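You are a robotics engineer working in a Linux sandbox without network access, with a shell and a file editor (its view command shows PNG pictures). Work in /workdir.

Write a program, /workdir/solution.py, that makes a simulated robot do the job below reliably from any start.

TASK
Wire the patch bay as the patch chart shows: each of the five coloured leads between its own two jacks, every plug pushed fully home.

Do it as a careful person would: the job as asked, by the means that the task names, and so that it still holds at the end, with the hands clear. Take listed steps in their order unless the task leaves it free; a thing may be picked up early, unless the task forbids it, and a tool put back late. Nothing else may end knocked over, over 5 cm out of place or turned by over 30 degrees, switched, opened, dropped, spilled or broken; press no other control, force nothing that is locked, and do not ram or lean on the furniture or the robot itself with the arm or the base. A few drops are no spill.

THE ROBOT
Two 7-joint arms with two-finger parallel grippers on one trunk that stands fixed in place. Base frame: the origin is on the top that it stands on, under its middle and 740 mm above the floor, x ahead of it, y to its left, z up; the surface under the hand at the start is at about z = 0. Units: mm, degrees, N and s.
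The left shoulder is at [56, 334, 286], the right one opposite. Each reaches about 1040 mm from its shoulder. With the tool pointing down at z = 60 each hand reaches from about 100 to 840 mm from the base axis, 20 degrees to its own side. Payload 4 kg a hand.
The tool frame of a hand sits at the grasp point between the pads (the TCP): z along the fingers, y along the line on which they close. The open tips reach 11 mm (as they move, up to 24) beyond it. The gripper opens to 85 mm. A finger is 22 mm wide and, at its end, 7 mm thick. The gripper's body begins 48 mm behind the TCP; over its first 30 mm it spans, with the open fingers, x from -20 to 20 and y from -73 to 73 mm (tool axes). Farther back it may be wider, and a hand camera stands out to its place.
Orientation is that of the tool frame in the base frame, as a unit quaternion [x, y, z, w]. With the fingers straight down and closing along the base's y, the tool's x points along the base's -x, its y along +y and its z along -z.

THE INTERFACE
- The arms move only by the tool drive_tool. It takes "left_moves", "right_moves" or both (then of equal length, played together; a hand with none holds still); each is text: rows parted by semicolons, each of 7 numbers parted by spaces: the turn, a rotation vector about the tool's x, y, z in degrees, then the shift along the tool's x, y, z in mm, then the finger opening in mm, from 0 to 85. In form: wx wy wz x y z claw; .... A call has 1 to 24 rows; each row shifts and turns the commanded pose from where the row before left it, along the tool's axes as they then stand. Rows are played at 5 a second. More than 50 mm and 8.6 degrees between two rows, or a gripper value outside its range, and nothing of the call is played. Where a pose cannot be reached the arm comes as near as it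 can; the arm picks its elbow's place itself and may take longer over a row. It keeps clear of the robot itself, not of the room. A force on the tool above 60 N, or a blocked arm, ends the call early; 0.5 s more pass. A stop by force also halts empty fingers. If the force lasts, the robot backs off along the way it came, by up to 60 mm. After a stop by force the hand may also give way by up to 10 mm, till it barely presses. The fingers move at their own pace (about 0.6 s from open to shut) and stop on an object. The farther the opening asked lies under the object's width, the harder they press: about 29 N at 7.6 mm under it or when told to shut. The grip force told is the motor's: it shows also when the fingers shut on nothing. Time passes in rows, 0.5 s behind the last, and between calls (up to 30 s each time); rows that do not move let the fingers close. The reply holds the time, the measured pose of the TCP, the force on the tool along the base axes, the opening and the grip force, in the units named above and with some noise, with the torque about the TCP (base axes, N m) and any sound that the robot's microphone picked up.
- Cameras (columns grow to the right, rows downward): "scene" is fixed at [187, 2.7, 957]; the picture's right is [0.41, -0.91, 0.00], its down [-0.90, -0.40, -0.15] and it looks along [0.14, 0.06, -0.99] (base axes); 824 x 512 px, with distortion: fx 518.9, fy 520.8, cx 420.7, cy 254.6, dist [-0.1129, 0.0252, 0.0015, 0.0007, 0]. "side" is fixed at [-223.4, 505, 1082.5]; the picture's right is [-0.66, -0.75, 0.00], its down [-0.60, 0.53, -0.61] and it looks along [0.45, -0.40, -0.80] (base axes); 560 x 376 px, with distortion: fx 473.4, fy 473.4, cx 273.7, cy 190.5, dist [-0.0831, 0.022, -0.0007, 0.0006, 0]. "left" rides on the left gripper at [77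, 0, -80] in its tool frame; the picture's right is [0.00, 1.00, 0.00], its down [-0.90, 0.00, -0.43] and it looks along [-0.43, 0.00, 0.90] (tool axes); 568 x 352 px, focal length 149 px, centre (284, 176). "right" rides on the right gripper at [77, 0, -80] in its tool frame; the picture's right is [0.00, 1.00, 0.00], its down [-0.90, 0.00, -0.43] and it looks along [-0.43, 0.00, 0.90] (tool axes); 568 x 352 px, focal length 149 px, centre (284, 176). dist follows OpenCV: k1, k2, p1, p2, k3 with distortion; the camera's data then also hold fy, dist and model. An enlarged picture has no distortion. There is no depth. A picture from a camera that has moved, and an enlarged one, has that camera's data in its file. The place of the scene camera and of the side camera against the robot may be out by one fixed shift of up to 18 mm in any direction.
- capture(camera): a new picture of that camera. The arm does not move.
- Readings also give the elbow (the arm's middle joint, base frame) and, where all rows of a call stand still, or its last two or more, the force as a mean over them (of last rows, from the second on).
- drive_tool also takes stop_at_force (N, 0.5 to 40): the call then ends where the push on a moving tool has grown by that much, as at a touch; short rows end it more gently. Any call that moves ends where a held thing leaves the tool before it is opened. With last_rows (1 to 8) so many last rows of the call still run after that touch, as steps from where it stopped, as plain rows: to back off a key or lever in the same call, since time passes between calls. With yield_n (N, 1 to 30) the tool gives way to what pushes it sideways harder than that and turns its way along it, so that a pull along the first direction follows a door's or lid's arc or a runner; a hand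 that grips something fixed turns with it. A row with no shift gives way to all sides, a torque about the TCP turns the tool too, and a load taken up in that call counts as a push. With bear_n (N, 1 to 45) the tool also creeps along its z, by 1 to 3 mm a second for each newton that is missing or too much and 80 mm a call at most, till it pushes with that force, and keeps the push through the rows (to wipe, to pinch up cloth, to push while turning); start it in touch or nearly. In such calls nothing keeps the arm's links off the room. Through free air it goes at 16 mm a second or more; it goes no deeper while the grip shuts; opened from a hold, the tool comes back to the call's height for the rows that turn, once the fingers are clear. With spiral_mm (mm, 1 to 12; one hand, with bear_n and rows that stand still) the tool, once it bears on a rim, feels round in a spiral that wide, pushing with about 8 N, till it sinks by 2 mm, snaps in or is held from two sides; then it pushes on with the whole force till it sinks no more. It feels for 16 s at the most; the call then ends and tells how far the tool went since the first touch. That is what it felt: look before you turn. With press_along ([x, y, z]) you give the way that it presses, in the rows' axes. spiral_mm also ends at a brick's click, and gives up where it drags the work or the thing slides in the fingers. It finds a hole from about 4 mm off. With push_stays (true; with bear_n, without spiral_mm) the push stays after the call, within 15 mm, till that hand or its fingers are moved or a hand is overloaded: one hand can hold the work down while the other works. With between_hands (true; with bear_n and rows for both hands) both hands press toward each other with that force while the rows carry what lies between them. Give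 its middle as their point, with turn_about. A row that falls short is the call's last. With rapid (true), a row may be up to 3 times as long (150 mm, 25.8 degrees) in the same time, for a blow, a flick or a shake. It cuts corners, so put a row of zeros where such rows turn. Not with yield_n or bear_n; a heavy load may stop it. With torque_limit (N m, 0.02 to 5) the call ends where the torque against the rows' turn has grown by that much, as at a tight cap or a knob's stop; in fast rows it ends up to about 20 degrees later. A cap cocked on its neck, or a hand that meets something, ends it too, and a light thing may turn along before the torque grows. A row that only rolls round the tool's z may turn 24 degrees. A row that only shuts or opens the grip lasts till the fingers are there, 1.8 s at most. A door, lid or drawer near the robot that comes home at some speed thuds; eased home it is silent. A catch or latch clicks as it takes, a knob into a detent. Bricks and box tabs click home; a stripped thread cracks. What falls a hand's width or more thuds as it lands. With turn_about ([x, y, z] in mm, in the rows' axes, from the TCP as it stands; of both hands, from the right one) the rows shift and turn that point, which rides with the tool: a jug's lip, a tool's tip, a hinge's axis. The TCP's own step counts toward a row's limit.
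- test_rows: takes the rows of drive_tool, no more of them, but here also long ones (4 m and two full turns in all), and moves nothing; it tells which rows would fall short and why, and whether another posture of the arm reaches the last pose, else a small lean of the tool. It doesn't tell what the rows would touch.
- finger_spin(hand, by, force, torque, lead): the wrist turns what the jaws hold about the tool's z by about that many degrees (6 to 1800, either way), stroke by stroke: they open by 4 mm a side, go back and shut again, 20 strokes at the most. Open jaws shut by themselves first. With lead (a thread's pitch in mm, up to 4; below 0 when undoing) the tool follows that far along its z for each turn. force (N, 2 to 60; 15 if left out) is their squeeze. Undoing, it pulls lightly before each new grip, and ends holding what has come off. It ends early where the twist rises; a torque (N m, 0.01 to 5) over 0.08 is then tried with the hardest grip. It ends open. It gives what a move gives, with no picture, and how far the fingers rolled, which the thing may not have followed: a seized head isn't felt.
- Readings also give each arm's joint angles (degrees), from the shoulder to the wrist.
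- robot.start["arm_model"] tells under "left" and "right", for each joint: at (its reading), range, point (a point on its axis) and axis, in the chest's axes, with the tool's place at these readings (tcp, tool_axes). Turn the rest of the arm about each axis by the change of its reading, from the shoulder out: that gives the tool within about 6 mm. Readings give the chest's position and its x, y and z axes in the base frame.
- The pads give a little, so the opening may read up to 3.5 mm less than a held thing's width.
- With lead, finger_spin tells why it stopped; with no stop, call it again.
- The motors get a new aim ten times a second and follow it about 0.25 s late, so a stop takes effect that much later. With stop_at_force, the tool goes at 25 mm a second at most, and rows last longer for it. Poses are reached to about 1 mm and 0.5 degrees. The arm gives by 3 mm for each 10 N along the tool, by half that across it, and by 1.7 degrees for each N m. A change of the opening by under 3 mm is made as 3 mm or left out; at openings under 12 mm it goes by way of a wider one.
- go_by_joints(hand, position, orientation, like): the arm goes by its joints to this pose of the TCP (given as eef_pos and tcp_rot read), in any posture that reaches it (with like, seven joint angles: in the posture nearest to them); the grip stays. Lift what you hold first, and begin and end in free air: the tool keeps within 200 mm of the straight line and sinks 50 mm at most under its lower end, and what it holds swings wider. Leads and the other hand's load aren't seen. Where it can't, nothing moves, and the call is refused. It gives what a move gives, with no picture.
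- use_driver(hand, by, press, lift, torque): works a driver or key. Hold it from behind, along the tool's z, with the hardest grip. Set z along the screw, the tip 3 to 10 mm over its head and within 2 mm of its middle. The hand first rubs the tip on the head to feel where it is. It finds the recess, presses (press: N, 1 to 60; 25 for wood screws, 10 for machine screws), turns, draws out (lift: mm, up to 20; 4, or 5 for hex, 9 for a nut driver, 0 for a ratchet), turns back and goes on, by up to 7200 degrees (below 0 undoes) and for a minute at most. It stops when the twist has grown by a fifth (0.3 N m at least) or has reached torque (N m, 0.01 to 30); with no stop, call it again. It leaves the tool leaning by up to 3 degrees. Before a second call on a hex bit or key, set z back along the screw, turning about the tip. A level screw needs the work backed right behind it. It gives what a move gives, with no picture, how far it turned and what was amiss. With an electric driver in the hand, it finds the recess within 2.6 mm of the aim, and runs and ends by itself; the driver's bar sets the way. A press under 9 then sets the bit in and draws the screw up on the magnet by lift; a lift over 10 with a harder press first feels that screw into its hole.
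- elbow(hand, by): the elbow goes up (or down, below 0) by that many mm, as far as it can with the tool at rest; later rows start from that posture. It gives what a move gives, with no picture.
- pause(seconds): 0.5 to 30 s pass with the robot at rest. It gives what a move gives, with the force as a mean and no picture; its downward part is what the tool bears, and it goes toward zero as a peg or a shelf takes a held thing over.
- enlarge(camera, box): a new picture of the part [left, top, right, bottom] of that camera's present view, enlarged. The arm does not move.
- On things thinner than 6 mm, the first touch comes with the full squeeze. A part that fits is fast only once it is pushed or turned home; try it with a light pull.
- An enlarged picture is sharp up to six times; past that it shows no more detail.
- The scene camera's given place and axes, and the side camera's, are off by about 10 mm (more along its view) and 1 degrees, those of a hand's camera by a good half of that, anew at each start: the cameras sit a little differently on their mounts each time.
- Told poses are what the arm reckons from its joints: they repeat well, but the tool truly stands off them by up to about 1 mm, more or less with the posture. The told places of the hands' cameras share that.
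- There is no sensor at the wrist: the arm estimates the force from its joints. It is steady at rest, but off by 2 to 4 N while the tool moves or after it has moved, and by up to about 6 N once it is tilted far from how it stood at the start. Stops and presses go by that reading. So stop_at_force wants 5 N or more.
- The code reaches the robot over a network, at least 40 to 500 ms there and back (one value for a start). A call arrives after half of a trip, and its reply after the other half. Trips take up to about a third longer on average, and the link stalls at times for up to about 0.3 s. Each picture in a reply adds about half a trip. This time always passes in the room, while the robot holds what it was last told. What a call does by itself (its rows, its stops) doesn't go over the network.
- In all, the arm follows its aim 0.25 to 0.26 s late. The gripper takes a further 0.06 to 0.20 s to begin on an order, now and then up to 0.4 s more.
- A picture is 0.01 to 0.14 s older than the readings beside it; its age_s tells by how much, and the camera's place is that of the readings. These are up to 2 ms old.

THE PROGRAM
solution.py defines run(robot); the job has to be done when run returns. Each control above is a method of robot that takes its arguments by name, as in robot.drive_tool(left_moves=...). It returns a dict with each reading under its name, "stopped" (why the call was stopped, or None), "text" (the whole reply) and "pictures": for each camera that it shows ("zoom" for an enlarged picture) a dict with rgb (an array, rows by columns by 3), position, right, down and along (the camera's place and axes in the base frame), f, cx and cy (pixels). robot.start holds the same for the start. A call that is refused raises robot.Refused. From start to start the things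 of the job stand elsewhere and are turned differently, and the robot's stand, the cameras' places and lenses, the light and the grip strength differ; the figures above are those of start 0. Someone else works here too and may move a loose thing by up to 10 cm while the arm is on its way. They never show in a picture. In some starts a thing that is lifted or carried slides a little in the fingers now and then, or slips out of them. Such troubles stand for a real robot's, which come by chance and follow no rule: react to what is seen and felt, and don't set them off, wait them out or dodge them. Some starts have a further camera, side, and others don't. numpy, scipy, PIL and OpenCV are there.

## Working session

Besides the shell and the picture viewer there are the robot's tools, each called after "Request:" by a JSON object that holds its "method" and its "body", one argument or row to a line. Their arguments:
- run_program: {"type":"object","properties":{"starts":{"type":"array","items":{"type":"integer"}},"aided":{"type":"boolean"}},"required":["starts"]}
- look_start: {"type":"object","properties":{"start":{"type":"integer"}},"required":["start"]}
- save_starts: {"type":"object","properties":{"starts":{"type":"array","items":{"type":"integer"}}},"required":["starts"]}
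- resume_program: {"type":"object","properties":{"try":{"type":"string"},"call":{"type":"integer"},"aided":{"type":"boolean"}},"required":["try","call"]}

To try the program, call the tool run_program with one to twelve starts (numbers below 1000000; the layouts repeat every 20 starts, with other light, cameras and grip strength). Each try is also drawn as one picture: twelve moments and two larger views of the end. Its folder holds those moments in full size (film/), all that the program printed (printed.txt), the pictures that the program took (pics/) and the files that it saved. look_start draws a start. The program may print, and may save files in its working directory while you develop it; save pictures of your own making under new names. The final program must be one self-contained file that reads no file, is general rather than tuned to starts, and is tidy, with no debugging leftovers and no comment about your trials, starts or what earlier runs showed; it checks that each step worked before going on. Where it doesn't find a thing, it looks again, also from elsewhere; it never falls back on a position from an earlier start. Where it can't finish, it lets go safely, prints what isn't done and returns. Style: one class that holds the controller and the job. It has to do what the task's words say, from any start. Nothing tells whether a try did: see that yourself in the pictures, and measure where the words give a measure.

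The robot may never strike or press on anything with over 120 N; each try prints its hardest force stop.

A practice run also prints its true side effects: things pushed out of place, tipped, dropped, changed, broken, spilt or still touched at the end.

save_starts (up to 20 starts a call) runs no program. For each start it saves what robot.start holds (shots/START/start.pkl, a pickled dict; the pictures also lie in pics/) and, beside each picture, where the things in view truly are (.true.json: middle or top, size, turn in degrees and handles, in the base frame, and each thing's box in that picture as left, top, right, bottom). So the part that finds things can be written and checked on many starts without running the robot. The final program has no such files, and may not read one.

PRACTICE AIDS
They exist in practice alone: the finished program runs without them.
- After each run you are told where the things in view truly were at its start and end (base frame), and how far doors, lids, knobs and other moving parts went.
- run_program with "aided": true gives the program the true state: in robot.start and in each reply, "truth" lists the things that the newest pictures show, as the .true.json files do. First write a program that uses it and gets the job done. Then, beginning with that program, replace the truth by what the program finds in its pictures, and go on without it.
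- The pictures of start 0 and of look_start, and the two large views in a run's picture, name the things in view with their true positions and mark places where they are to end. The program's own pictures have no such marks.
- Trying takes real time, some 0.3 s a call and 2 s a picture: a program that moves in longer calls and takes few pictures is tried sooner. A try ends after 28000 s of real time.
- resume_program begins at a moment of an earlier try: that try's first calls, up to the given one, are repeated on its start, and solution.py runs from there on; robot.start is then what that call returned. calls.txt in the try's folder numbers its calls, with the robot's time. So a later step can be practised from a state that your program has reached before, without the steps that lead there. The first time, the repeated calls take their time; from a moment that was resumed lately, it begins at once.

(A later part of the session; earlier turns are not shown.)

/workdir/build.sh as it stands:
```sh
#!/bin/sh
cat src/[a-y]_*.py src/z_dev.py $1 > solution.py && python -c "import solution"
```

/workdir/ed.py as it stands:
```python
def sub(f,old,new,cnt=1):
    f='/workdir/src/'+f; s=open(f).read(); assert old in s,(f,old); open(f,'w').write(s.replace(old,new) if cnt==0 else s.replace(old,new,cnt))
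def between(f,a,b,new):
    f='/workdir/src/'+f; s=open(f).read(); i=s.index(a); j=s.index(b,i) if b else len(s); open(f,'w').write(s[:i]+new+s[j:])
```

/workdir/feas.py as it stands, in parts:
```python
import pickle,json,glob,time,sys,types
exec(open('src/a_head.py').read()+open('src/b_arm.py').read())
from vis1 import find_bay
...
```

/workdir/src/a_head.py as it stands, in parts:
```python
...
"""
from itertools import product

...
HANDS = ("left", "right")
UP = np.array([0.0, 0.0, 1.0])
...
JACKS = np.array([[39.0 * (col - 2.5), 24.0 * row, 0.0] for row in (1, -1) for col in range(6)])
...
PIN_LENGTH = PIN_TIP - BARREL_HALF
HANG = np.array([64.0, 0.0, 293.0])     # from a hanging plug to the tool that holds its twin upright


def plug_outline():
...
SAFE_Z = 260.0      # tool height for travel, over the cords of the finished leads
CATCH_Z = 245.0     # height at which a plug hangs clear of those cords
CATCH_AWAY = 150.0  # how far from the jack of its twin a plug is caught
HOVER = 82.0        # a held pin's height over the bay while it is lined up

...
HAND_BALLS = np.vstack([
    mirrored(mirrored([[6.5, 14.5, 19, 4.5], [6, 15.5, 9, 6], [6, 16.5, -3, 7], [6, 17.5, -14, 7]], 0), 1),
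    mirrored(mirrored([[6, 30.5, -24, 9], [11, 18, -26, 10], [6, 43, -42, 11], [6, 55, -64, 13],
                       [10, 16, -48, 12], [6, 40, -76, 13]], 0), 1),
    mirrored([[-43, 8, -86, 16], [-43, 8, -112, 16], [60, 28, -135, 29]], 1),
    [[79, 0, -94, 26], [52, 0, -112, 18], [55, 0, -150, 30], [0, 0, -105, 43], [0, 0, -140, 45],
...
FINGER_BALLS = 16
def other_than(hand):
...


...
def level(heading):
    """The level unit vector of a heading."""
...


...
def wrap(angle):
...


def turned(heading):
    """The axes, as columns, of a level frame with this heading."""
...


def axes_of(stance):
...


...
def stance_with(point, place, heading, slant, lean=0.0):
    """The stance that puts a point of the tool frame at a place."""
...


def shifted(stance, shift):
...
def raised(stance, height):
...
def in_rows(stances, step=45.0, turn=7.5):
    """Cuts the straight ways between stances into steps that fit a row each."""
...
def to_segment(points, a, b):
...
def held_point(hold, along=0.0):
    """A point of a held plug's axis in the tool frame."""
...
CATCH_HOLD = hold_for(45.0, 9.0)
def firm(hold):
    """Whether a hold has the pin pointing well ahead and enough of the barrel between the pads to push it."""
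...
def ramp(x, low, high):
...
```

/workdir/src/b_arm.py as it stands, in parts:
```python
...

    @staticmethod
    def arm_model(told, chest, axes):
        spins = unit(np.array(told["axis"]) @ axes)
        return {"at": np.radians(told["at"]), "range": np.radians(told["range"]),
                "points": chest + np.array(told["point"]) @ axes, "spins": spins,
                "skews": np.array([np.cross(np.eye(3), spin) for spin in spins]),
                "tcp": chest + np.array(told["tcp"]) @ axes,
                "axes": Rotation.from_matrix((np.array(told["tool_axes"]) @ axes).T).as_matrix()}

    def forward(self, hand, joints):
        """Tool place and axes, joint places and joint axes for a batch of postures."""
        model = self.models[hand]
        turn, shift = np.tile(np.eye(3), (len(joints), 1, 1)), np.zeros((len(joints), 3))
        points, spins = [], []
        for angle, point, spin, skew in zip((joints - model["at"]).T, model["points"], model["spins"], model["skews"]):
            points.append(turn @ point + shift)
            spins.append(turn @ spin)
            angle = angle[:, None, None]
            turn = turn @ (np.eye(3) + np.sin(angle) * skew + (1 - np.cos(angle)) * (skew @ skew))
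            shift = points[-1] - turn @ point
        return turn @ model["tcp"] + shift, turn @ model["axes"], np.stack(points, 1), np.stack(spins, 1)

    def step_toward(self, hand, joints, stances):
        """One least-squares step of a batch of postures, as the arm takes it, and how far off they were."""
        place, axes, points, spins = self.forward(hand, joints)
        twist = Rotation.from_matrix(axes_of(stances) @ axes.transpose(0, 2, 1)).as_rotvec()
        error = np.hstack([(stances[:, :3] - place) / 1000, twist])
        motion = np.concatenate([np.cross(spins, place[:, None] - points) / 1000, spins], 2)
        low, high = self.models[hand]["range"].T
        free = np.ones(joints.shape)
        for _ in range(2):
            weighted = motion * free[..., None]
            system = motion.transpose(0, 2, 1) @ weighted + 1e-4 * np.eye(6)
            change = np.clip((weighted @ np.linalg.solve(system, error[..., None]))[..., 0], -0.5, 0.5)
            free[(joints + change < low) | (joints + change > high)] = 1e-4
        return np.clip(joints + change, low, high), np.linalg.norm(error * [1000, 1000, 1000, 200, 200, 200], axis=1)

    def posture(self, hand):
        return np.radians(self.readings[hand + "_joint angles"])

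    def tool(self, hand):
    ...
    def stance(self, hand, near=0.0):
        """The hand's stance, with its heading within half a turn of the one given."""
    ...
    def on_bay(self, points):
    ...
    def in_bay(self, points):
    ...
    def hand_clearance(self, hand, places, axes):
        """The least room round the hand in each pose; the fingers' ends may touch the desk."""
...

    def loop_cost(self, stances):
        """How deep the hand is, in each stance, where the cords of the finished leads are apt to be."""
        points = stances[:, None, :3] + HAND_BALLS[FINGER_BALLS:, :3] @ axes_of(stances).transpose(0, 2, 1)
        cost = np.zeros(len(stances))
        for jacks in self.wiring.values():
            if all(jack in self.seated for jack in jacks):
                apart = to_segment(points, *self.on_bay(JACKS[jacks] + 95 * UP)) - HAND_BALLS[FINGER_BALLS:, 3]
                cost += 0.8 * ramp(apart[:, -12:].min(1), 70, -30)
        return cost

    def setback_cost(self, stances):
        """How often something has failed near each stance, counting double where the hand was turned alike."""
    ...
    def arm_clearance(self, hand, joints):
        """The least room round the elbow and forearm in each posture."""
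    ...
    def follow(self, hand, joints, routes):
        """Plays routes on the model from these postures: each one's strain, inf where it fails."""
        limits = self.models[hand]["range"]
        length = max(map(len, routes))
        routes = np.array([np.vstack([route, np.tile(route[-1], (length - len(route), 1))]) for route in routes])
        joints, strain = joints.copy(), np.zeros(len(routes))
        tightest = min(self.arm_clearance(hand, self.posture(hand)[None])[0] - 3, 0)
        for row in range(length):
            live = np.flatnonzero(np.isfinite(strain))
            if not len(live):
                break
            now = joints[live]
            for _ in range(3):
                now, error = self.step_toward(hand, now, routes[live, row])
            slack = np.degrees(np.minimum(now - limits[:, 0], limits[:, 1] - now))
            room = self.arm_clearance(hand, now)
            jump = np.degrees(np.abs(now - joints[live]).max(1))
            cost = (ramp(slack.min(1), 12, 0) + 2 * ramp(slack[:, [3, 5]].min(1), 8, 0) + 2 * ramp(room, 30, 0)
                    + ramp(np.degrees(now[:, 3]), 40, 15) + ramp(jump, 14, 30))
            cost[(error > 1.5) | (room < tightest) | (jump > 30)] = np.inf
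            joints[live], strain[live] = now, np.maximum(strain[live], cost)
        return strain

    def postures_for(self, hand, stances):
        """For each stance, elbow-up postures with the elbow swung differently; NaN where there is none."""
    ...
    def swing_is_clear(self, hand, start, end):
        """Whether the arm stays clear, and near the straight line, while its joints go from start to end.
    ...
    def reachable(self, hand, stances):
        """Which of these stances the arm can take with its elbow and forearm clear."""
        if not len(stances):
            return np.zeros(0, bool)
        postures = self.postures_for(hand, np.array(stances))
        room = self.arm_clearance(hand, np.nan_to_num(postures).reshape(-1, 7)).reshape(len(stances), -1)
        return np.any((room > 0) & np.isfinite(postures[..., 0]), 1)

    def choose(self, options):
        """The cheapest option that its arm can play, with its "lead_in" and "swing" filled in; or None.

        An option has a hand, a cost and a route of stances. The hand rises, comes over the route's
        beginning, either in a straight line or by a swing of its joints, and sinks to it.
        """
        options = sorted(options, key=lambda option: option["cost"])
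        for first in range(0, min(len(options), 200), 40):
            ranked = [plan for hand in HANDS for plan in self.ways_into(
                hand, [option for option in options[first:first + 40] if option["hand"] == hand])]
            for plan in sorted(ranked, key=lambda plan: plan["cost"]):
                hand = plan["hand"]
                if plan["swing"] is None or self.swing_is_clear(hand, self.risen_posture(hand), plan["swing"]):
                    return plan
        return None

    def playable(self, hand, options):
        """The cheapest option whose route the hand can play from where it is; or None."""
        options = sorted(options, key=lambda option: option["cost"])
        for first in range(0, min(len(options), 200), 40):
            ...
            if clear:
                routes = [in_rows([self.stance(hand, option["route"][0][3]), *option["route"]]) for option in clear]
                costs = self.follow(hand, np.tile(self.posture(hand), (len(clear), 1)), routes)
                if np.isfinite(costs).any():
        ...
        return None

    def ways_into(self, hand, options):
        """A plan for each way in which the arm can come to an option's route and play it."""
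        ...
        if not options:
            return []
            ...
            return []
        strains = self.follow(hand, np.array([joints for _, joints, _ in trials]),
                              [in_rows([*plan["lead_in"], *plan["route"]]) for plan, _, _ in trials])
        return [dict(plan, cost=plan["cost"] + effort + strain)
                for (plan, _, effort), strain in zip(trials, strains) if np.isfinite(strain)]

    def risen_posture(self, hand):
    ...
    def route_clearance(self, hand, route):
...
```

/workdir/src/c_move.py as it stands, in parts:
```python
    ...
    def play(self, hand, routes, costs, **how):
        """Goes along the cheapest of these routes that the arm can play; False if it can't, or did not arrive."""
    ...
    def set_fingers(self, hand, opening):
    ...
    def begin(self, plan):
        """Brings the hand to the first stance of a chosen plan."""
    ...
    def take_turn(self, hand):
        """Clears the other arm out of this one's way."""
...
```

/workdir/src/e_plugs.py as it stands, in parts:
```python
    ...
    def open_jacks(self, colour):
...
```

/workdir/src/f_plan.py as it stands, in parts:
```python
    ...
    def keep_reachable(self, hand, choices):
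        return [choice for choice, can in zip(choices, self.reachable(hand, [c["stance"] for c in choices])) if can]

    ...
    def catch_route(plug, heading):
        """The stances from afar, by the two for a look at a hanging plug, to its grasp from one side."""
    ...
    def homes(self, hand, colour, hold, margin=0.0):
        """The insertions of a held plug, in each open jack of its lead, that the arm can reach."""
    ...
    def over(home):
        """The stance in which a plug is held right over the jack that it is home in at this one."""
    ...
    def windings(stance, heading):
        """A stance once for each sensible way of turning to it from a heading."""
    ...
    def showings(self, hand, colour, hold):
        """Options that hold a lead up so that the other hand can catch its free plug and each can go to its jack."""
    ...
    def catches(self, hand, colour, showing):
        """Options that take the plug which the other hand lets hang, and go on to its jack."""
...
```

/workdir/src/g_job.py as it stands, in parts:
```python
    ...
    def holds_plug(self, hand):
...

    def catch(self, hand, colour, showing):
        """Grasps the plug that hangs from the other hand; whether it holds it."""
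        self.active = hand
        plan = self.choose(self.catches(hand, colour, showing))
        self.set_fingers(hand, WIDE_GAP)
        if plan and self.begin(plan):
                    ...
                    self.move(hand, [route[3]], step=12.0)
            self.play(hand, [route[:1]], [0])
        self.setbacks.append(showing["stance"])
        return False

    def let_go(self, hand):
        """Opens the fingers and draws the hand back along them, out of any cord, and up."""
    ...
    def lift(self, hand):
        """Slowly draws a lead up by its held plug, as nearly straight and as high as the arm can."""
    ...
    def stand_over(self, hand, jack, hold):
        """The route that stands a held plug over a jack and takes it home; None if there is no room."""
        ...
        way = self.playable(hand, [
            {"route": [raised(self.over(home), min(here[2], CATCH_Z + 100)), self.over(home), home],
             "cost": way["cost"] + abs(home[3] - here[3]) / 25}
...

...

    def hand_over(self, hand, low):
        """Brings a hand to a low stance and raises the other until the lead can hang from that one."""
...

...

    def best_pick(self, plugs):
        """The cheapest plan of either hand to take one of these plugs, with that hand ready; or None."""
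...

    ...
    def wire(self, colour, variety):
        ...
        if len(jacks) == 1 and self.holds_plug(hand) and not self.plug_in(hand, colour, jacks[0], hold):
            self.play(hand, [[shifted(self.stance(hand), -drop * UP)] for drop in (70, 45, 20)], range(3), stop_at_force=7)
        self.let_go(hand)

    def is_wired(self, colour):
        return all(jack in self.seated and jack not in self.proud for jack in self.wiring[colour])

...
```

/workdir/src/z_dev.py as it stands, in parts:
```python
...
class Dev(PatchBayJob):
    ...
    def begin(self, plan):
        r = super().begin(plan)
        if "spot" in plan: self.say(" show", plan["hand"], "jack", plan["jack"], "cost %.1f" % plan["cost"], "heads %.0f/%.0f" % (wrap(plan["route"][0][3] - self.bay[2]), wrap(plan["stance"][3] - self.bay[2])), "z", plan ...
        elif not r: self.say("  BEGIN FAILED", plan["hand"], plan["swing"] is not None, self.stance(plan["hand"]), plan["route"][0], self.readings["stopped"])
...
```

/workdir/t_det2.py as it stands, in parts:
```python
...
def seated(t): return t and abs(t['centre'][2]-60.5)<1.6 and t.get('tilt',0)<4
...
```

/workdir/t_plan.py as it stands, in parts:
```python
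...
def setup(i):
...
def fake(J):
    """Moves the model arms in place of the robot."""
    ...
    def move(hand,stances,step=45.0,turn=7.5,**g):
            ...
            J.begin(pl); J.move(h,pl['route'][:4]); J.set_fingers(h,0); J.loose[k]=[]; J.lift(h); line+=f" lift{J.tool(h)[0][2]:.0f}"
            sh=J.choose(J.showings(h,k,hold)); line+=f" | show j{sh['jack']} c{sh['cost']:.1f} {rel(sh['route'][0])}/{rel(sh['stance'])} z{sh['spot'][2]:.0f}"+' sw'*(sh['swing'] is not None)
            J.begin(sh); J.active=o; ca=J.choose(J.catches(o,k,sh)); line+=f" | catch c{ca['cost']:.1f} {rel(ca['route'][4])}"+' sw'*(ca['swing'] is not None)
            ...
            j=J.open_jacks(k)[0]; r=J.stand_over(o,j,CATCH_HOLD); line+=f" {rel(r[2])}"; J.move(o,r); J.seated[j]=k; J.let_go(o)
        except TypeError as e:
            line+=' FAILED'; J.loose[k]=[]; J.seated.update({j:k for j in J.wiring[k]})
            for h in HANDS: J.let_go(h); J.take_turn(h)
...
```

```bash
cd /workdir; export OMP_NUM_THREADS=1 OPENBLAS_NUM_THREADS=1; cat > t_d1.py <<'EOF'
from t_plan import *
i=int(sys.argv[1]); k=sys.argv[2]
J=setup(i); fake(J)
for h in HANDS: J.take_turn(h)
for c in J.wiring:
    if c==k: break
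    J.loose[c]=[]; J.seated.update({j:c for j in J.wiring[c]})
rel=lambda s:'%.0f'%wrap(s[3]-J.bay[2])
print('bay',J.bay,'chart',J.in_bay(np.r_[J.chart[:2],0]), {h:J.stance(h).round() for h in HANDS})
for h in HANDS:
    J.active=other_than(h)
    print(h,[(w['jack'],rel(w['stance']),round(w['cost'],1)) for w in J.homes(h,k,CATCH_HOLD,2.0)])
J.active='right'
pl=J.best_pick(J.loose[k]); h=J.active; o=other_than(h); hold=pl['grasp']['hold']
J.begin(pl); J.move(h,pl['route'][:4]); J.set_fingers(h,0); J.loose[k]=[]; J.lift(h); print(h,J.stance(h),np.degrees(J.posture(h)))
opts=J.showings(h,k,hold); print(len(opts))
for op in sorted(opts,key=lambda o:o['cost'])[:14]:
    ways=J.ways_into(h,[op])
    print(op['jack'],rel(op['route'][0]),rel(op['stance']),op['spot'].round(),'c%.1f'%op['cost'],'clear %.0f'%J.route_clearance(h,op['route']),'reach',J.reachable(h,op['route']),[(w['swing'] is not None, w['swing'] is not None and bool(J.swing_is_clear(h,J.risen_posture(h),w['swing']))) for w in ways])
sh=J.choose(opts)
if sh:
    J.begin(sh); J.active=o; opts=J.catches(o,k,sh); print('catch',len(opts),rel(sh['route'][0]),rel(sh['stance']))
    for op in sorted(opts,key=lambda o:o['cost'])[:14]:
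        ways=J.ways_into(o,[op])
        print(rel(op['route'][0]),rel(op['route'][-1]),'c%.1f'%op['cost'],'clear',[round(J.route_clearance(o,[s])) for s in op['route']],'reach',J.reachable(o,op['route']).astype(int),[(w['swing'] is not None, w['swing'] is not None and bool(J.swing_is_clear(o,J.risen_posture(o),w['swing']))) for w in ways])
EOF
python t_d1.py 4 blue; python t_d1.py 4 green
```

```text
bay [249.5   51.5  -98.75] chart [-57.7  236.78 -53.  ] {'left': array([124., 585., 400., -60.,   0.,  -0.]), 'right': array([ 128., -586.,  400.,   60.,   -0.,   -0.])}
left [(2, '75', np.float64(0.9)), (2, '90', np.float64(0.1)), (2, '105', np.float64(0.1)), (2, '120', np.float64(0.0)), (2, '135', np.float64(0.0)), (2, '150', np.float64(0.1)), (2, '165', np.float64(0.1)), (2, '-180', np.float64(0.2)), (7, '75', np.float64(1.0)), (7, '90', np.float64(0.2)), (7, '105', np.float64(0.1)), (7, '120', np.float64(0.0)), (7, '135', np.float64(0.0)), (7, '150', np.float64(0.0)), (7, '165', np.float64(0.0)), (7, '-75', np.float64(0.9))]
right [(2, '75', np.float64(0.9)), (2, '90', np.float64(0.1)), (2, '105', np.float64(0.1)), (2, '120', np.float64(0.0)), (2, '135', np.float64(0.0)), (2, '150', np.float64(0.1)), (2, '165', np.float64(0.1)), (2, '-180', np.float64(0.2)), (2, '-165', np.float64(0.2)), (2, '-90', np.float64(2.0)), (7, '75', np.float64(1.0)), (7, '90', np.float64(0.2)), (7, '105', np.float64(0.1)), (7, '120', np.float64(0.0)), (7, '135', np.float64(0.0)), (7, '150', np.float64(0.0)), (7, '-165', np.float64(0.0)), (7, '-105', np.float64(0.1)), (7, '-90', np.float64(0.2)), (7, '-75', np.float64(0.9))]
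right [ 298.64 -215.24  480.   -178.     -0.     -0.  ] [ -0.26  -5.04 -21.96  78.98  -1.95 105.69 159.84]
15
7 -90 165 [295. 250. 245.] c1.4 clear -114 reach [False  True  True] []
7 -90 150 [329. 230. 245.] c1.5 clear -105 reach [False  True  True] []
2 60 165 [337. 204. 245.] c2.4 clear 1 reach [False  True  True] []
7 -90 165 [295. 250. 205.] c2.8 clear -125 reach [False  True  True] []
7 -90 150 [329. 230. 205.] c2.8 clear -117 reach [False  True  True] []
2 -90 165 [337. 204. 245.] c3.4 clear -79 reach [False  True  True] []
2 -90 150 [370. 184. 245.] c3.6 clear -56 reach [False  True  True] []
2 60 165 [337. 204. 205.] c3.7 clear 1 reach [False  True  True] []
7 -90 165 [295. 250. 165.] c4.1 clear -129 reach [False  True  True] []
7 -90 150 [329. 230. 165.] c4.2 clear -122 reach [False  True  True] []
2 -90 165 [337. 204. 205.] c4.8 clear -96 reach [False  True  True] []
2 -90 150 [370. 184. 205.] c4.9 clear -63 reach [False  True  True] []
2 60 165 [337. 204. 165.] c5.1 clear 1 reach [ True  True  True] []
2 -90 165 [337. 204. 165.] c6.1 clear -96 reach [False  True  True] []
bay [249.5   51.5  -98.75] chart [-57.7  236.78 -53.  ] {'left': array([124., 585., 400., -60.,   0.,  -0.]), 'right': array([ 128., -586.,  400.,   60.,   -0.,   -0.])}
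left [(3, '0', np.float64(0.0)), (3, '15', np.float64(0.0)), (3, '30', np.float64(0.0)), (3, '45', np.float64(0.0)), (3, '60', np.float64(0.0)), (3, '75', np.float64(0.0)), (3, '90', np.float64(0.0)), (3, '105', np.float64(0.0)), (3, '120', np.float64(0.0)), (3, '135', np.float64(0.0)), (3, '150', np.float64(0.0)), (3, '165', np.float64(0.0)), (3, '-180', np.float64(0.0)), (3, '-90', np.float64(0.0)), (3, '-60', np.float64(0.0)), (3, '-45', np.float64(0.0)), (3, '-30', np.float64(0.0)), (3, '-15', np.float64(0.0)), (8, '0', np.float64(0.0)), (8, '15', np.float64(0.0)), (8, '30', np.float64(0.0)), (8, '45', np.float64(0.0)), (8, '60', np.float64(0.0)), (8, '75', np.float64(0.0)), (8, '90', np.float64(0.0)), (8, '105', np.float64(0.0)), (8, '120', np.float64(0.0)), (8, '135', np.float64(0.0)), (8, '150', np.float64(0.0)), (8, '165', np.float64(0.0)), (8, '-30', np.float64(0.0)), (8, '-15', np.float64(0.0))]
right [(3, '15', np.float64(0.0)), (3, '30', np.float64(0.0)), (3, '45', np.float64(0.0)), (3, '60', np.float64(0.0)), (3, '75', np.float64(0.0)), (3, '90', np.float64(0.0)), (3, '105', np.float64(0.0)), (3, '120', np.float64(0.0)), (3, '135', np.float64(0.0)), (3, '150', np.float64(0.0)), (3, '165', np.float64(0.0)), (3, '-180', np.float64(0.0)), (3, '-165', np.float64(0.0)), (3, '-150', np.float64(0.0)), (3, '-135', np.float64(0.0)), (3, '-120', np.float64(0.0)), (3, '-105', np.float64(0.0)), (3, '-90', np.float64(0.0)), (3, '-60', np.float64(0.0)), (8, '15', np.float64(0.0)), (8, '30', np.float64(0.0)), (8, '45', np.float64(0.0)), (8, '60', np.float64(0.0)), (8, '75', np.float64(0.0)), (8, '90', np.float64(0.0)), (8, '105', np.float64(0.0)), (8, '120', np.float64(0.0)), (8, '135', np.float64(0.0)), (8, '150', np.float64(0.0)), (8, '165', np.float64(0.0)), (8, '-180',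 np.float64(0.0)), (8, '-165', np.float64(0.0)), (8, '-120', np.float64(1.4)), (8, '-105', np.float64(0.0)), (8, '-90', np.float64(0.0))]
left [385.59  17.04 480.   -65.     0.    24.  ] [-84.2  -19.44 -87.9   74.24 -39.86  91.41  52.84]
9
3 135 15 [ 287. -121.  245.] c0.9 clear 5 reach [ True  True  True] [(True, True), (True, True), (True, True)]
3 135 30 [ 325. -111.  245.] c0.9 clear 5 reach [False  True  True] []
8 120 15 [245. -75. 245.] c1.9 clear 2 reach [False  True  True] []
3 135 15 [ 287. -121.  205.] c2.2 clear 5 reach [ True  True  True] [(True, True), (True, True), (True, True), (True, True)]
3 135 30 [ 325. -111.  205.] c2.3 clear 5 reach [ True  True  True] [(True, True), (True, True), (True, True), (True, True), (True, True)]
8 120 15 [245. -75. 205.] c3.3 clear 2 reach [ True  True  True] [(True, True), (True, True), (True, True), (True, True)]
3 135 15 [ 287. -121.  165.] c3.5 clear 5 reach [ True  True  True] [(True, True), (True, True), (True, True), (True, True), (True, True)]
3 135 30 [ 325. -111.  165.] c3.6 clear 5 reach [ True  True  True] [(True, True), (True, True), (True, True), (True, True), (True, True)]
8 120 15 [245. -75. 165.] c4.6 clear 2 reach [ True  True  True] [(True, True), (True, True), (True, True), (True, True), (True, True)]
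catch 85 135 15
15 15 c0.0 clear [133, 98, 100, 103, 110, -8, 9] reach [1 1 1 1 1 0 1] []
15 30 c0.2 clear [133, 98, 100, 103, 110, -48, 9] reach [1 1 1 1 1 0 1] []
15 45 c0.5 clear [133, 98, 100, 103, 110, -64, 9] reach [1 1 1 1 1 0 1] []
15 60 c0.8 clear [133, 98, 100, 103, 110, -42, 9] reach [1 1 1 1 1 0 1] []
15 75 c1.0 clear [133, 98, 100, 103, 110, -8, 9] reach [1 1 1 1 1 0 1] []
35 30 c1.1 clear [115, 83, 107, 91, 103, -48, 9] reach [1 1 1 1 1 0 1] []
35 45 c1.2 clear [115, 83, 107, 91, 103, -64, 9] reach [1 1 1 1 1 0 1] []
15 90 c1.2 clear [133, 98, 100, 103, 110, 28, 9] reach [1 1 1 1 1 0 1] []
-5 15 c1.3 clear [101, 109, 37, 76, 94, -8, 9] reach [1 1 1 1 0 0 1] []
35 15 c1.3 clear [115, 83, 107, 91, 103, -8, 9] reach [1 1 1 1 1 0 1] []
35 60 c1.4 clear [115, 83, 107, 91, 103, -42, 9] reach [1 1 1 1 1 0 1] []
15 105 c1.5 clear [133, 98, 100, 103, 110, 66, 9] reach [1 1 1 1 1 0 1] []
-5 30 c1.6 clear [101, 109, 37, 76, 94, -48, 9] reach [1 1 1 1 0 0 1] []
35 75 c1.7 clear [115, 83, 107, 91, 103, -8, 9] reach [1 1 1 1 1 0 1] []
```

```bash
cd /workdir; python - <<'EOF'
from ed import *
sub('a_head.py','''HANG = np.array([64.0, 0.0, 293.0])     # from a hanging plug to the tool that holds its twin upright
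''','''HANG = np.array([64.0, 0.0, 293.0])         # from a hanging plug to the tool that holds its twin upright
HANG_PER_TILT = np.array([-0.2, 0.0, 0.62])  # what each degree of that twin's tilt adds to it
''')
sub('a_head.py','''CATCH_Z = 245.0     # height at which a plug hangs clear of those cords
CATCH_AWAY = 150.0  # how far from the jack of its twin a plug is caught
''','''WAIT_AWAY = 150.0   # how far from the jack of its twin a held plug waits its turn
''')
sub('b_arm.py','''        """Plays routes on the model from these postures: each one's strain, inf where it fails."""''',
'''        """Plays routes on the model from these postures: each one's strain, inf where it fails, and last posture."""''')
sub('b_arm.py','''        return strain

''','''        return strain, joints

''')
sub('b_arm.py','''                costs = self.follow(''','''                costs, _ = self.follow(''')
sub('b_arm.py','''        strains = self.follow(hand, np.array([joints for _, joints, _ in trials]),
                              [in_rows([*plan["lead_in"], *plan["route"]]) for plan, _, _ in trials])
''','''        strains, ends = self.follow(hand, np.array([joints for _, joints, _ in trials]),
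                                    [in_rows([*plan["lead_in"], *plan["route"]]) for plan, _, _ in trials])
        if "later" in options[0]:
            active, self.active = self.active, other_than(hand)
            strains += self.follow(hand, ends, [in_rows([plan["route"][-1], *plan["later"]]) for plan, _, _ in trials])[0]
            self.active = active
''')
sub('b_arm.py','''        beginning, either in a straight line or by a swing of its joints, and sinks to it.
''','''        beginning, either in a straight line or by a swing of its joints, and sinks to it. Stances
        for "later" have to be within reach from the route's end once the other arm has made room.
''')
sub('b_arm.py','''    def loop_cost(self, stances):
        """How deep the hand is, in each stance, where the cords of the finished leads are apt to be."""
        points = stances[:, None, :3] + HAND_BALLS[FINGER_BALLS:, :3] @ axes_of(stances).transpose(0, 2, 1)
        cost = np.zeros(len(stances))
        for jacks in self.wiring.values():
            if all(jack in self.seated for jack in jacks):
                apart = to_segment(points, *self.on_bay(JACKS[jacks] + 95 * UP)) - HAND_BALLS[FINGER_BALLS:, 3]
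                cost += 0.8 * ramp(apart[:, -12:].min(1), 70, -30)
        return cost
''','''    def loops(self):
        """For each finished lead, the ends of a line round which its cord is apt to be."""
        return [self.on_bay(JACKS[jacks] + 95 * UP) for jacks in self.wiring.values() if set(jacks) <= set(self.seated)]

    def loop_cost(self, stances):
        """How deep the hand's body is among the cords of the finished leads, in each stance."""
        points = stances[:, None, :3] + HAND_BALLS[-12:, :3] @ axes_of(stances).transpose(0, 2, 1)
        aparts = [(to_segment(points, *loop) - HAND_BALLS[-12:, 3]).min(1) for loop in self.loops()]
        return 0.8 * ramp(np.reshape(aparts, (-1, len(stances))), 70, -30).sum(0)
''')
between('f_plan.py','    @staticmethod\n    def hanger(',None,'''    @staticmethod
    def hanger(spot, heading, slant, hold):
        """The stance in which a held plug's twin hangs at a spot."""
        return np.r_[spot + turned(heading) @ (HANG + HANG_PER_TILT * (slant + hold[3])), heading, 0.0, slant]

    def onward(self, stance, home):
        """The stances that take a held plug from one to over its jack, keeping its height, and then home."""
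        return [raised(self.over(home), stance[2]), home]

    def pairings(self, first, homes):
        """Ways for one hand to seat its plug while the other, leaning away on its own side, waits with the twin.

        Each has for both hands a jack, a stance to begin from and a home.
        """
        second, side, found = other_than(first), 1 if first == "right" else -1, []
        for way, heading in product(homes[first], side * np.arange(15.0, 181.0, 27.5)):
            home, apart = way["stance"], level(heading) - level(way["stance"][3])
            rest = [(then["cost"] + abs(wrap(then["stance"][3] - heading)) / 90, then)
                    for then in homes[second] if then["jack"] != way["jack"]]
            if rest and np.linalg.norm(apart) > 1.5 and side * apart[1] > 0.5:
                cost, then = min(rest, key=lambda pair: pair[0])
                spot = self.on_bay(JACKS[way["jack"]]) * [1, 1, 0] + WAIT_AWAY * level(heading)
                last = np.r_[then["stance"][:3], heading + wrap(then["stance"][3] - heading), then["stance"][4:]]
                found += [{"first": first, "jacks": {first: way["jack"], second: then["jack"]},
                           "begins": {first: raised(self.over(home), height + 20),
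                                      second: stance_with(held_point(CATCH_HOLD), spot + height * UP, heading, -45.0)},
                           "homes": {first: home, second: last}, "cost": way["cost"] + cost + (2 - side * apart[1]) / 2}
                          for height in (165.0, 205.0, 245.0)]
        return found

    def showings(self, hand, colour, hold):
        """Options that hold a lead up so that the other hand can catch its free plug and each can go to its jack."""
        other, options = other_than(hand), []
        own = self.homes(hand, colour, hold) if firm(hold) else []
        homes = {hand: own or self.homes(hand, colour, CATCH_HOLD), other: self.homes(other, colour, CATCH_HOLD, 2.0)}
        for pair in self.pairings(hand, homes) + (self.pairings(other, homes) if own else []):
            begin, stance = pair["begins"][hand], pair["begins"][other]
            spot = stance[:3] + axes_of(stance) @ held_point(CATCH_HOLD)
            tips = [each[:3] - 65 * UP for each in (begin, stance)]
            cost = (pair["cost"] + (pair["first"] == other) + 2 * self.setback_cost(stance[None])[0]
                    + sum(ramp(to_segment(tips[1], *loop), 70, 20) + ramp(to_segment(tips[0], *loop), 70, 20) / 2
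                          for loop in self.loops()))
            options += [dict(pair, hand=hand, spot=spot, stance=stance, cost=cost + extra,
                             route=[self.hanger(spot, begin[3], slant, hold), begin, *self.onward(begin, pair["homes"][hand])])
                        for slant, extra in ((-45.0, 0.0), (-10.0, 0.3))]
        for who, stance_in in ((hand, lambda option: option["route"][0]), (hand, lambda option: option["route"][1]),
                               (other, lambda option: option["stance"])):
            options = list(compress(options, self.reachable(who, list(map(stance_in, options)))))
        return options

    def catches(self, hand, colour, showing):
        """Options that take the plug which the other hand lets hang, and can go on to its jack."""
        plug, planned, options = np.r_[showing["spot"], 0.0, -90.0], showing["stance"][3], []
        homes = [way for way in self.homes(hand, colour, CATCH_HOLD, 2.0) if way["jack"] == showing["jacks"][hand]]
        for turn in (0, -20, 20, -40, 40):
            route = self.catch_route(plug, planned + turn)
            cost = abs(turn) / 20 + self.setback_cost(route[-1][None])[0]
            options += [{"hand": hand, "route": route, "later": self.onward(route[-1], home),
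                         "cost": cost + way["cost"] + abs(home[3] - route[-1][3]) / 60}
                        for way in homes for home in self.windings(way["stance"], planned)]
        return options
''')
sub('f_plan.py','''        return [choice for choice, can in zip(choices, self.reachable(hand, [c["stance"] for c in choices])) if can]''',
'''        return list(compress(choices, self.reachable(hand, [choice["stance"] for choice in choices])))''')
sub('a_head.py','from itertools import product','from itertools import compress, product')
sub('b_arm.py','''        postures = self.postures_for(hand, np.array(stances))
        room = self.arm_clearance(hand, np.nan_to_num(postures).reshape(-1, 7)).reshape(len(stances), -1)
        return np.any((room > 0) & np.isfinite(postures[..., 0]), 1)
''','''        distinct, places = np.unique(stances, axis=0, return_inverse=True)
        postures = self.postures_for(hand, distinct)
        room = self.arm_clearance(hand, np.nan_to_num(postures).reshape(-1, 7)).reshape(len(distinct), -1)
        free = self.hand_clearance(hand, distinct[:, :3], axes_of(distinct)) >= 0
        return (free & np.any((room > 0) & np.isfinite(postures[..., 0]), 1))[places.ravel()]
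''')
sub('b_arm.py','can take with its elbow and forearm clear','can take with room for its hand, forearm and elbow')
sub('g_job.py','''    def catch(self, hand, colour, showing):
        """Grasps the plug that hangs from the other hand; whether it holds it."""
        self.active = hand
        plan = self.choose(self.catches(hand, colour, showing))
''','''    def catch(self, hand, colour, showing, options):
        """Grasps the plug that hangs from the other hand; whether it holds it."""
        self.active = hand
        plan = self.choose(options)
''')
sub('g_job.py','''            self.play(hand, [route[:1]], [0])
        self.setbacks.append(showing["stance"])
        return False
''','''            self.play(hand, [route[:1]], [0])
        return False
''')
sub('g_job.py','''            {"route": [raised(self.over(home), min(here[2], CATCH_Z + 100)), self.over(home), home],''','''            {"route": [raised(self.over(home), here[2]), self.over(home), home],''')
between('g_job.py','    def hand_over(','    def best_pick(','''    def hand_over(self, hand, hold):
        """Raises a hand until the lead can hang from it once the other hand lets go."""
        self.active = hand
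        plug, heading = self.tool(other_than(hand))[0], self.stance(hand)[3]
        tops = [self.hanger(plug - slack * UP, heading, slant, hold) for slack in (50, 100, 150) for slant in (-45.0, -10.0)]
        self.play(hand, [[top] for top in tops], range(0, 12, 2), step=30.0)

    def hold_both(self, colour, hold):
        """Has the free hand catch the twin of the active hand's plug; the pairing that they stand ready for, or None."""
        hand, other = self.active, other_than(self.active)
        for _ in range(6):
            self.take_turn(hand)
            showing = self.holds_plug(hand) and self.choose(self.showings(hand, colour, hold))
            if not showing:
                break
            options = self.catches(other, colour, showing)
            if self.choose(options) and self.begin(showing) and self.holds_plug(hand) and self.catch(other, colour, showing, options):
                self.active = hand
                if self.play(hand, [showing["route"][1:2]], [0], step=30.0):
                    return showing
                self.active = other
                self.let_go(other)
            self.setbacks.append(showing["stance"])
        self.take_turn(hand)
        return None

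    def seat_first(self, colour, hold):
        """Seats one plug of the lead that the active hand holds up, catching anew a plug that won't go in.

        The hand that holds the lead afterwards is the active one; gives its hold.
        """
        for _ in range(4):
            holds = {self.active: hold, other_than(self.active): CATCH_HOLD}
            pair = self.hold_both(colour, hold)
            if not pair:
                break
            first = self.active = pair["first"]
            second, hold = other_than(first), holds[first]
            done = self.plug_in(first, colour, pair["jacks"][first], hold)
            if done or self.holds_plug(second):
                hold = holds[second]
                if not done:
                    self.hand_over(second, hold)
                self.active = first
                self.let_go(first)
                self.take_turn(second)
            if done:
                break
        return hold

''')
sub('g_job.py','''            self.play(hand, [[shifted(self.stance(hand), -drop * UP)] for drop in (70, 45, 20)], range(3), stop_at_force=7)
        self.let_go(hand)
''','''            self.play(hand, [[shifted(self.stance(hand), -drop * UP)] for drop in (70, 45, 20)], range(3), stop_at_force=7)
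        self.let_go(hand)
        if self.is_wired(colour):
            self.setbacks = []
''')
sub('z_dev.py','''"jack", plan["jack"], "cost''','''"first", plan["first"], plan["jacks"], "cost''')
sub('z_dev.py','''    def catch(self, hand, colour, showing):
        r = super().catch(hand, colour, showing)''','''    def catch(self, hand, *a):
        r = super().catch(hand, *a)''')
sub('z_dev.py','"z", plan["spot"][2],','"z %.0f slant %.0f" % (plan["spot"][2], plan["route"][0][5]),')
s=open('t_plan.py').read()
i=s.index("            sh=J.choose(J.showings"); j=s.index("        except TypeError")
s=s[:i]+'''            def catch(o,k,sh,options):
                J.active=o; ca=J.choose(options)
                J.log.append(f"| show first {sh['first'][0]} j{sh['jacks'][sh['first']]} c{sh['cost']:.1f} {rel(sh['route'][0])}/{rel(sh['stance'])} z{sh['spot'][2]:.0f} s{sh['route'][0][5]:.0f}"+' sw'*(sh['swing'] is not None))
                if not ca: J.log.append('NOCATCH'); return False
                J.log.append(f"| catch c{ca['cost']:.1f} {rel(ca['route'][4])}"); J.begin(ca); J.move(o,ca['route']); J.set_fingers(o,0); return True
            def plug_in(h,k,j,hold):
                r=J.stand_over(h,j,hold) if firm(hold) else None
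                if not r: J.log.append('| NOIN'); return False
                J.log.append(f"| in{j} {rel(r[2])}"); J.move(h,r); J.seated[j]=k; return True
            J.catch,J.plug_in=catch,plug_in
            hold=J.seat_first(k,hold); (j,)=J.open_jacks(k); assert plug_in(J.active,k,j,hold); J.let_go(J.active); J.log.append('SETB%d'%len(J.setbacks)*bool(J.setbacks)); J.setbacks=[]
'''+s[j:].replace('except TypeError','except (TypeError,ValueError,AssertionError)')
open('t_plan.py','w').write(s)
EOF
./build.sh; export OMP_NUM_THREADS=1 OPENBLAS_NUM_THREADS=1; python t_plan.py 4 1
```

```text
start 4
  green   FAILED  0s
  blue    FAILED  0s
  white   FAILED  0s
  red     FAILED  0s
  yellow  FAILED  0s
start 1
  green   FAILED  0s
  blue    FAILED  0s
  white   FAILED  0s
  red     FAILED  0s
  yellow  FAILED  0s
```

```bash
cd /workdir; export OMP_NUM_THREADS=1 OPENBLAS_NUM_THREADS=1; python - <<'EOF'
from ed import *
sub('b_arm.py','''        aparts = [(to_segment(points, *loop) - HAND_BALLS[-12:, 3]).min(1) for loop in self.loops()]
        return 0.8 * ramp(np.reshape(aparts, (-1, len(stances))), 70, -30).sum(0)
''','''        aparts = [(to_segment(points, *loop) - HAND_BALLS[-12:, 3]).min(1) for loop in self.loops()]
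        return sum((0.8 * ramp(apart, 70, -30) for apart in aparts), np.zeros(len(stances)))
''')
s=open('t_plan.py').read()
s=s.replace("line+=' FAILED';","line+=' FAILED '+repr(e)[:60];")
open('t_plan.py','w').write(s)
EOF
python t_plan.py 4 1
```

```text
start 4
  green  l c1.7 a66 r0 h34 lift480 | show first l j3 c3.3 135/29 z165 s-45 sw | catch c0.7 29 | in3 135 | in8 120  5s
  blue   r c1.5 a55 r0 h-79 lift360 | show first l j2 c3.4 29/165 z251 s-45 sw | catch c0.6 165 | in2 165 | in7 105  5s
  white  l c1.5 a55 r0 h-66 lift480 | show first l j1 c1.6 165/29 z245 s-45 sw | catch c0.5 29 | in1 165 | in11 45  7s
  red    l c0.6 a45 r0 h-55 lift480 | show first l j0 c3.4 165/29 z245 s-45 sw | catch c7.6 29 | in0 165 | in10 75 SETB2 9s
  yellow r c0.8 a55 r0 h-78 lift480 | show first r j5 c2.0 30/141 z245 s-45 | catch c2.2 161 | in5 30 | in6 165  3s
start 1
  green  l c1.2 a45 r0 h-9 lift480 | show first l j8 c1.6 -120/60 z245 s-45 sw | catch c3.4 20 | in8 -120 | in3 15  4s
  blue   l c1.4 a55 r0 h-78 lift480 | show first l j7 c2.1 -135/60 z165 s-10 | catch c4.3 20 | in7 -135 | in2 90  4s
  white  l c1.8 a66 r0 h-121 lift480 | show first l j1 c1.1 -165/33 z165 s-45 sw | catch c0.7 33 | in1 -165 | in11 30  4s
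  red    l c0.4 a45 r0 h-132 lift420 | show first l j10 c4.9 -150/60 z165 s-45 | catch c6.4 20 | in10 -150 | in0 75 SETB1 3s
  yellow r c1.3 a45 r0 h-85 lift480 | show first r j5 c1.4 60/-132 z165 s-45 sw | catch c0.3 -132 | in5 60 | in6 -135  3s
```

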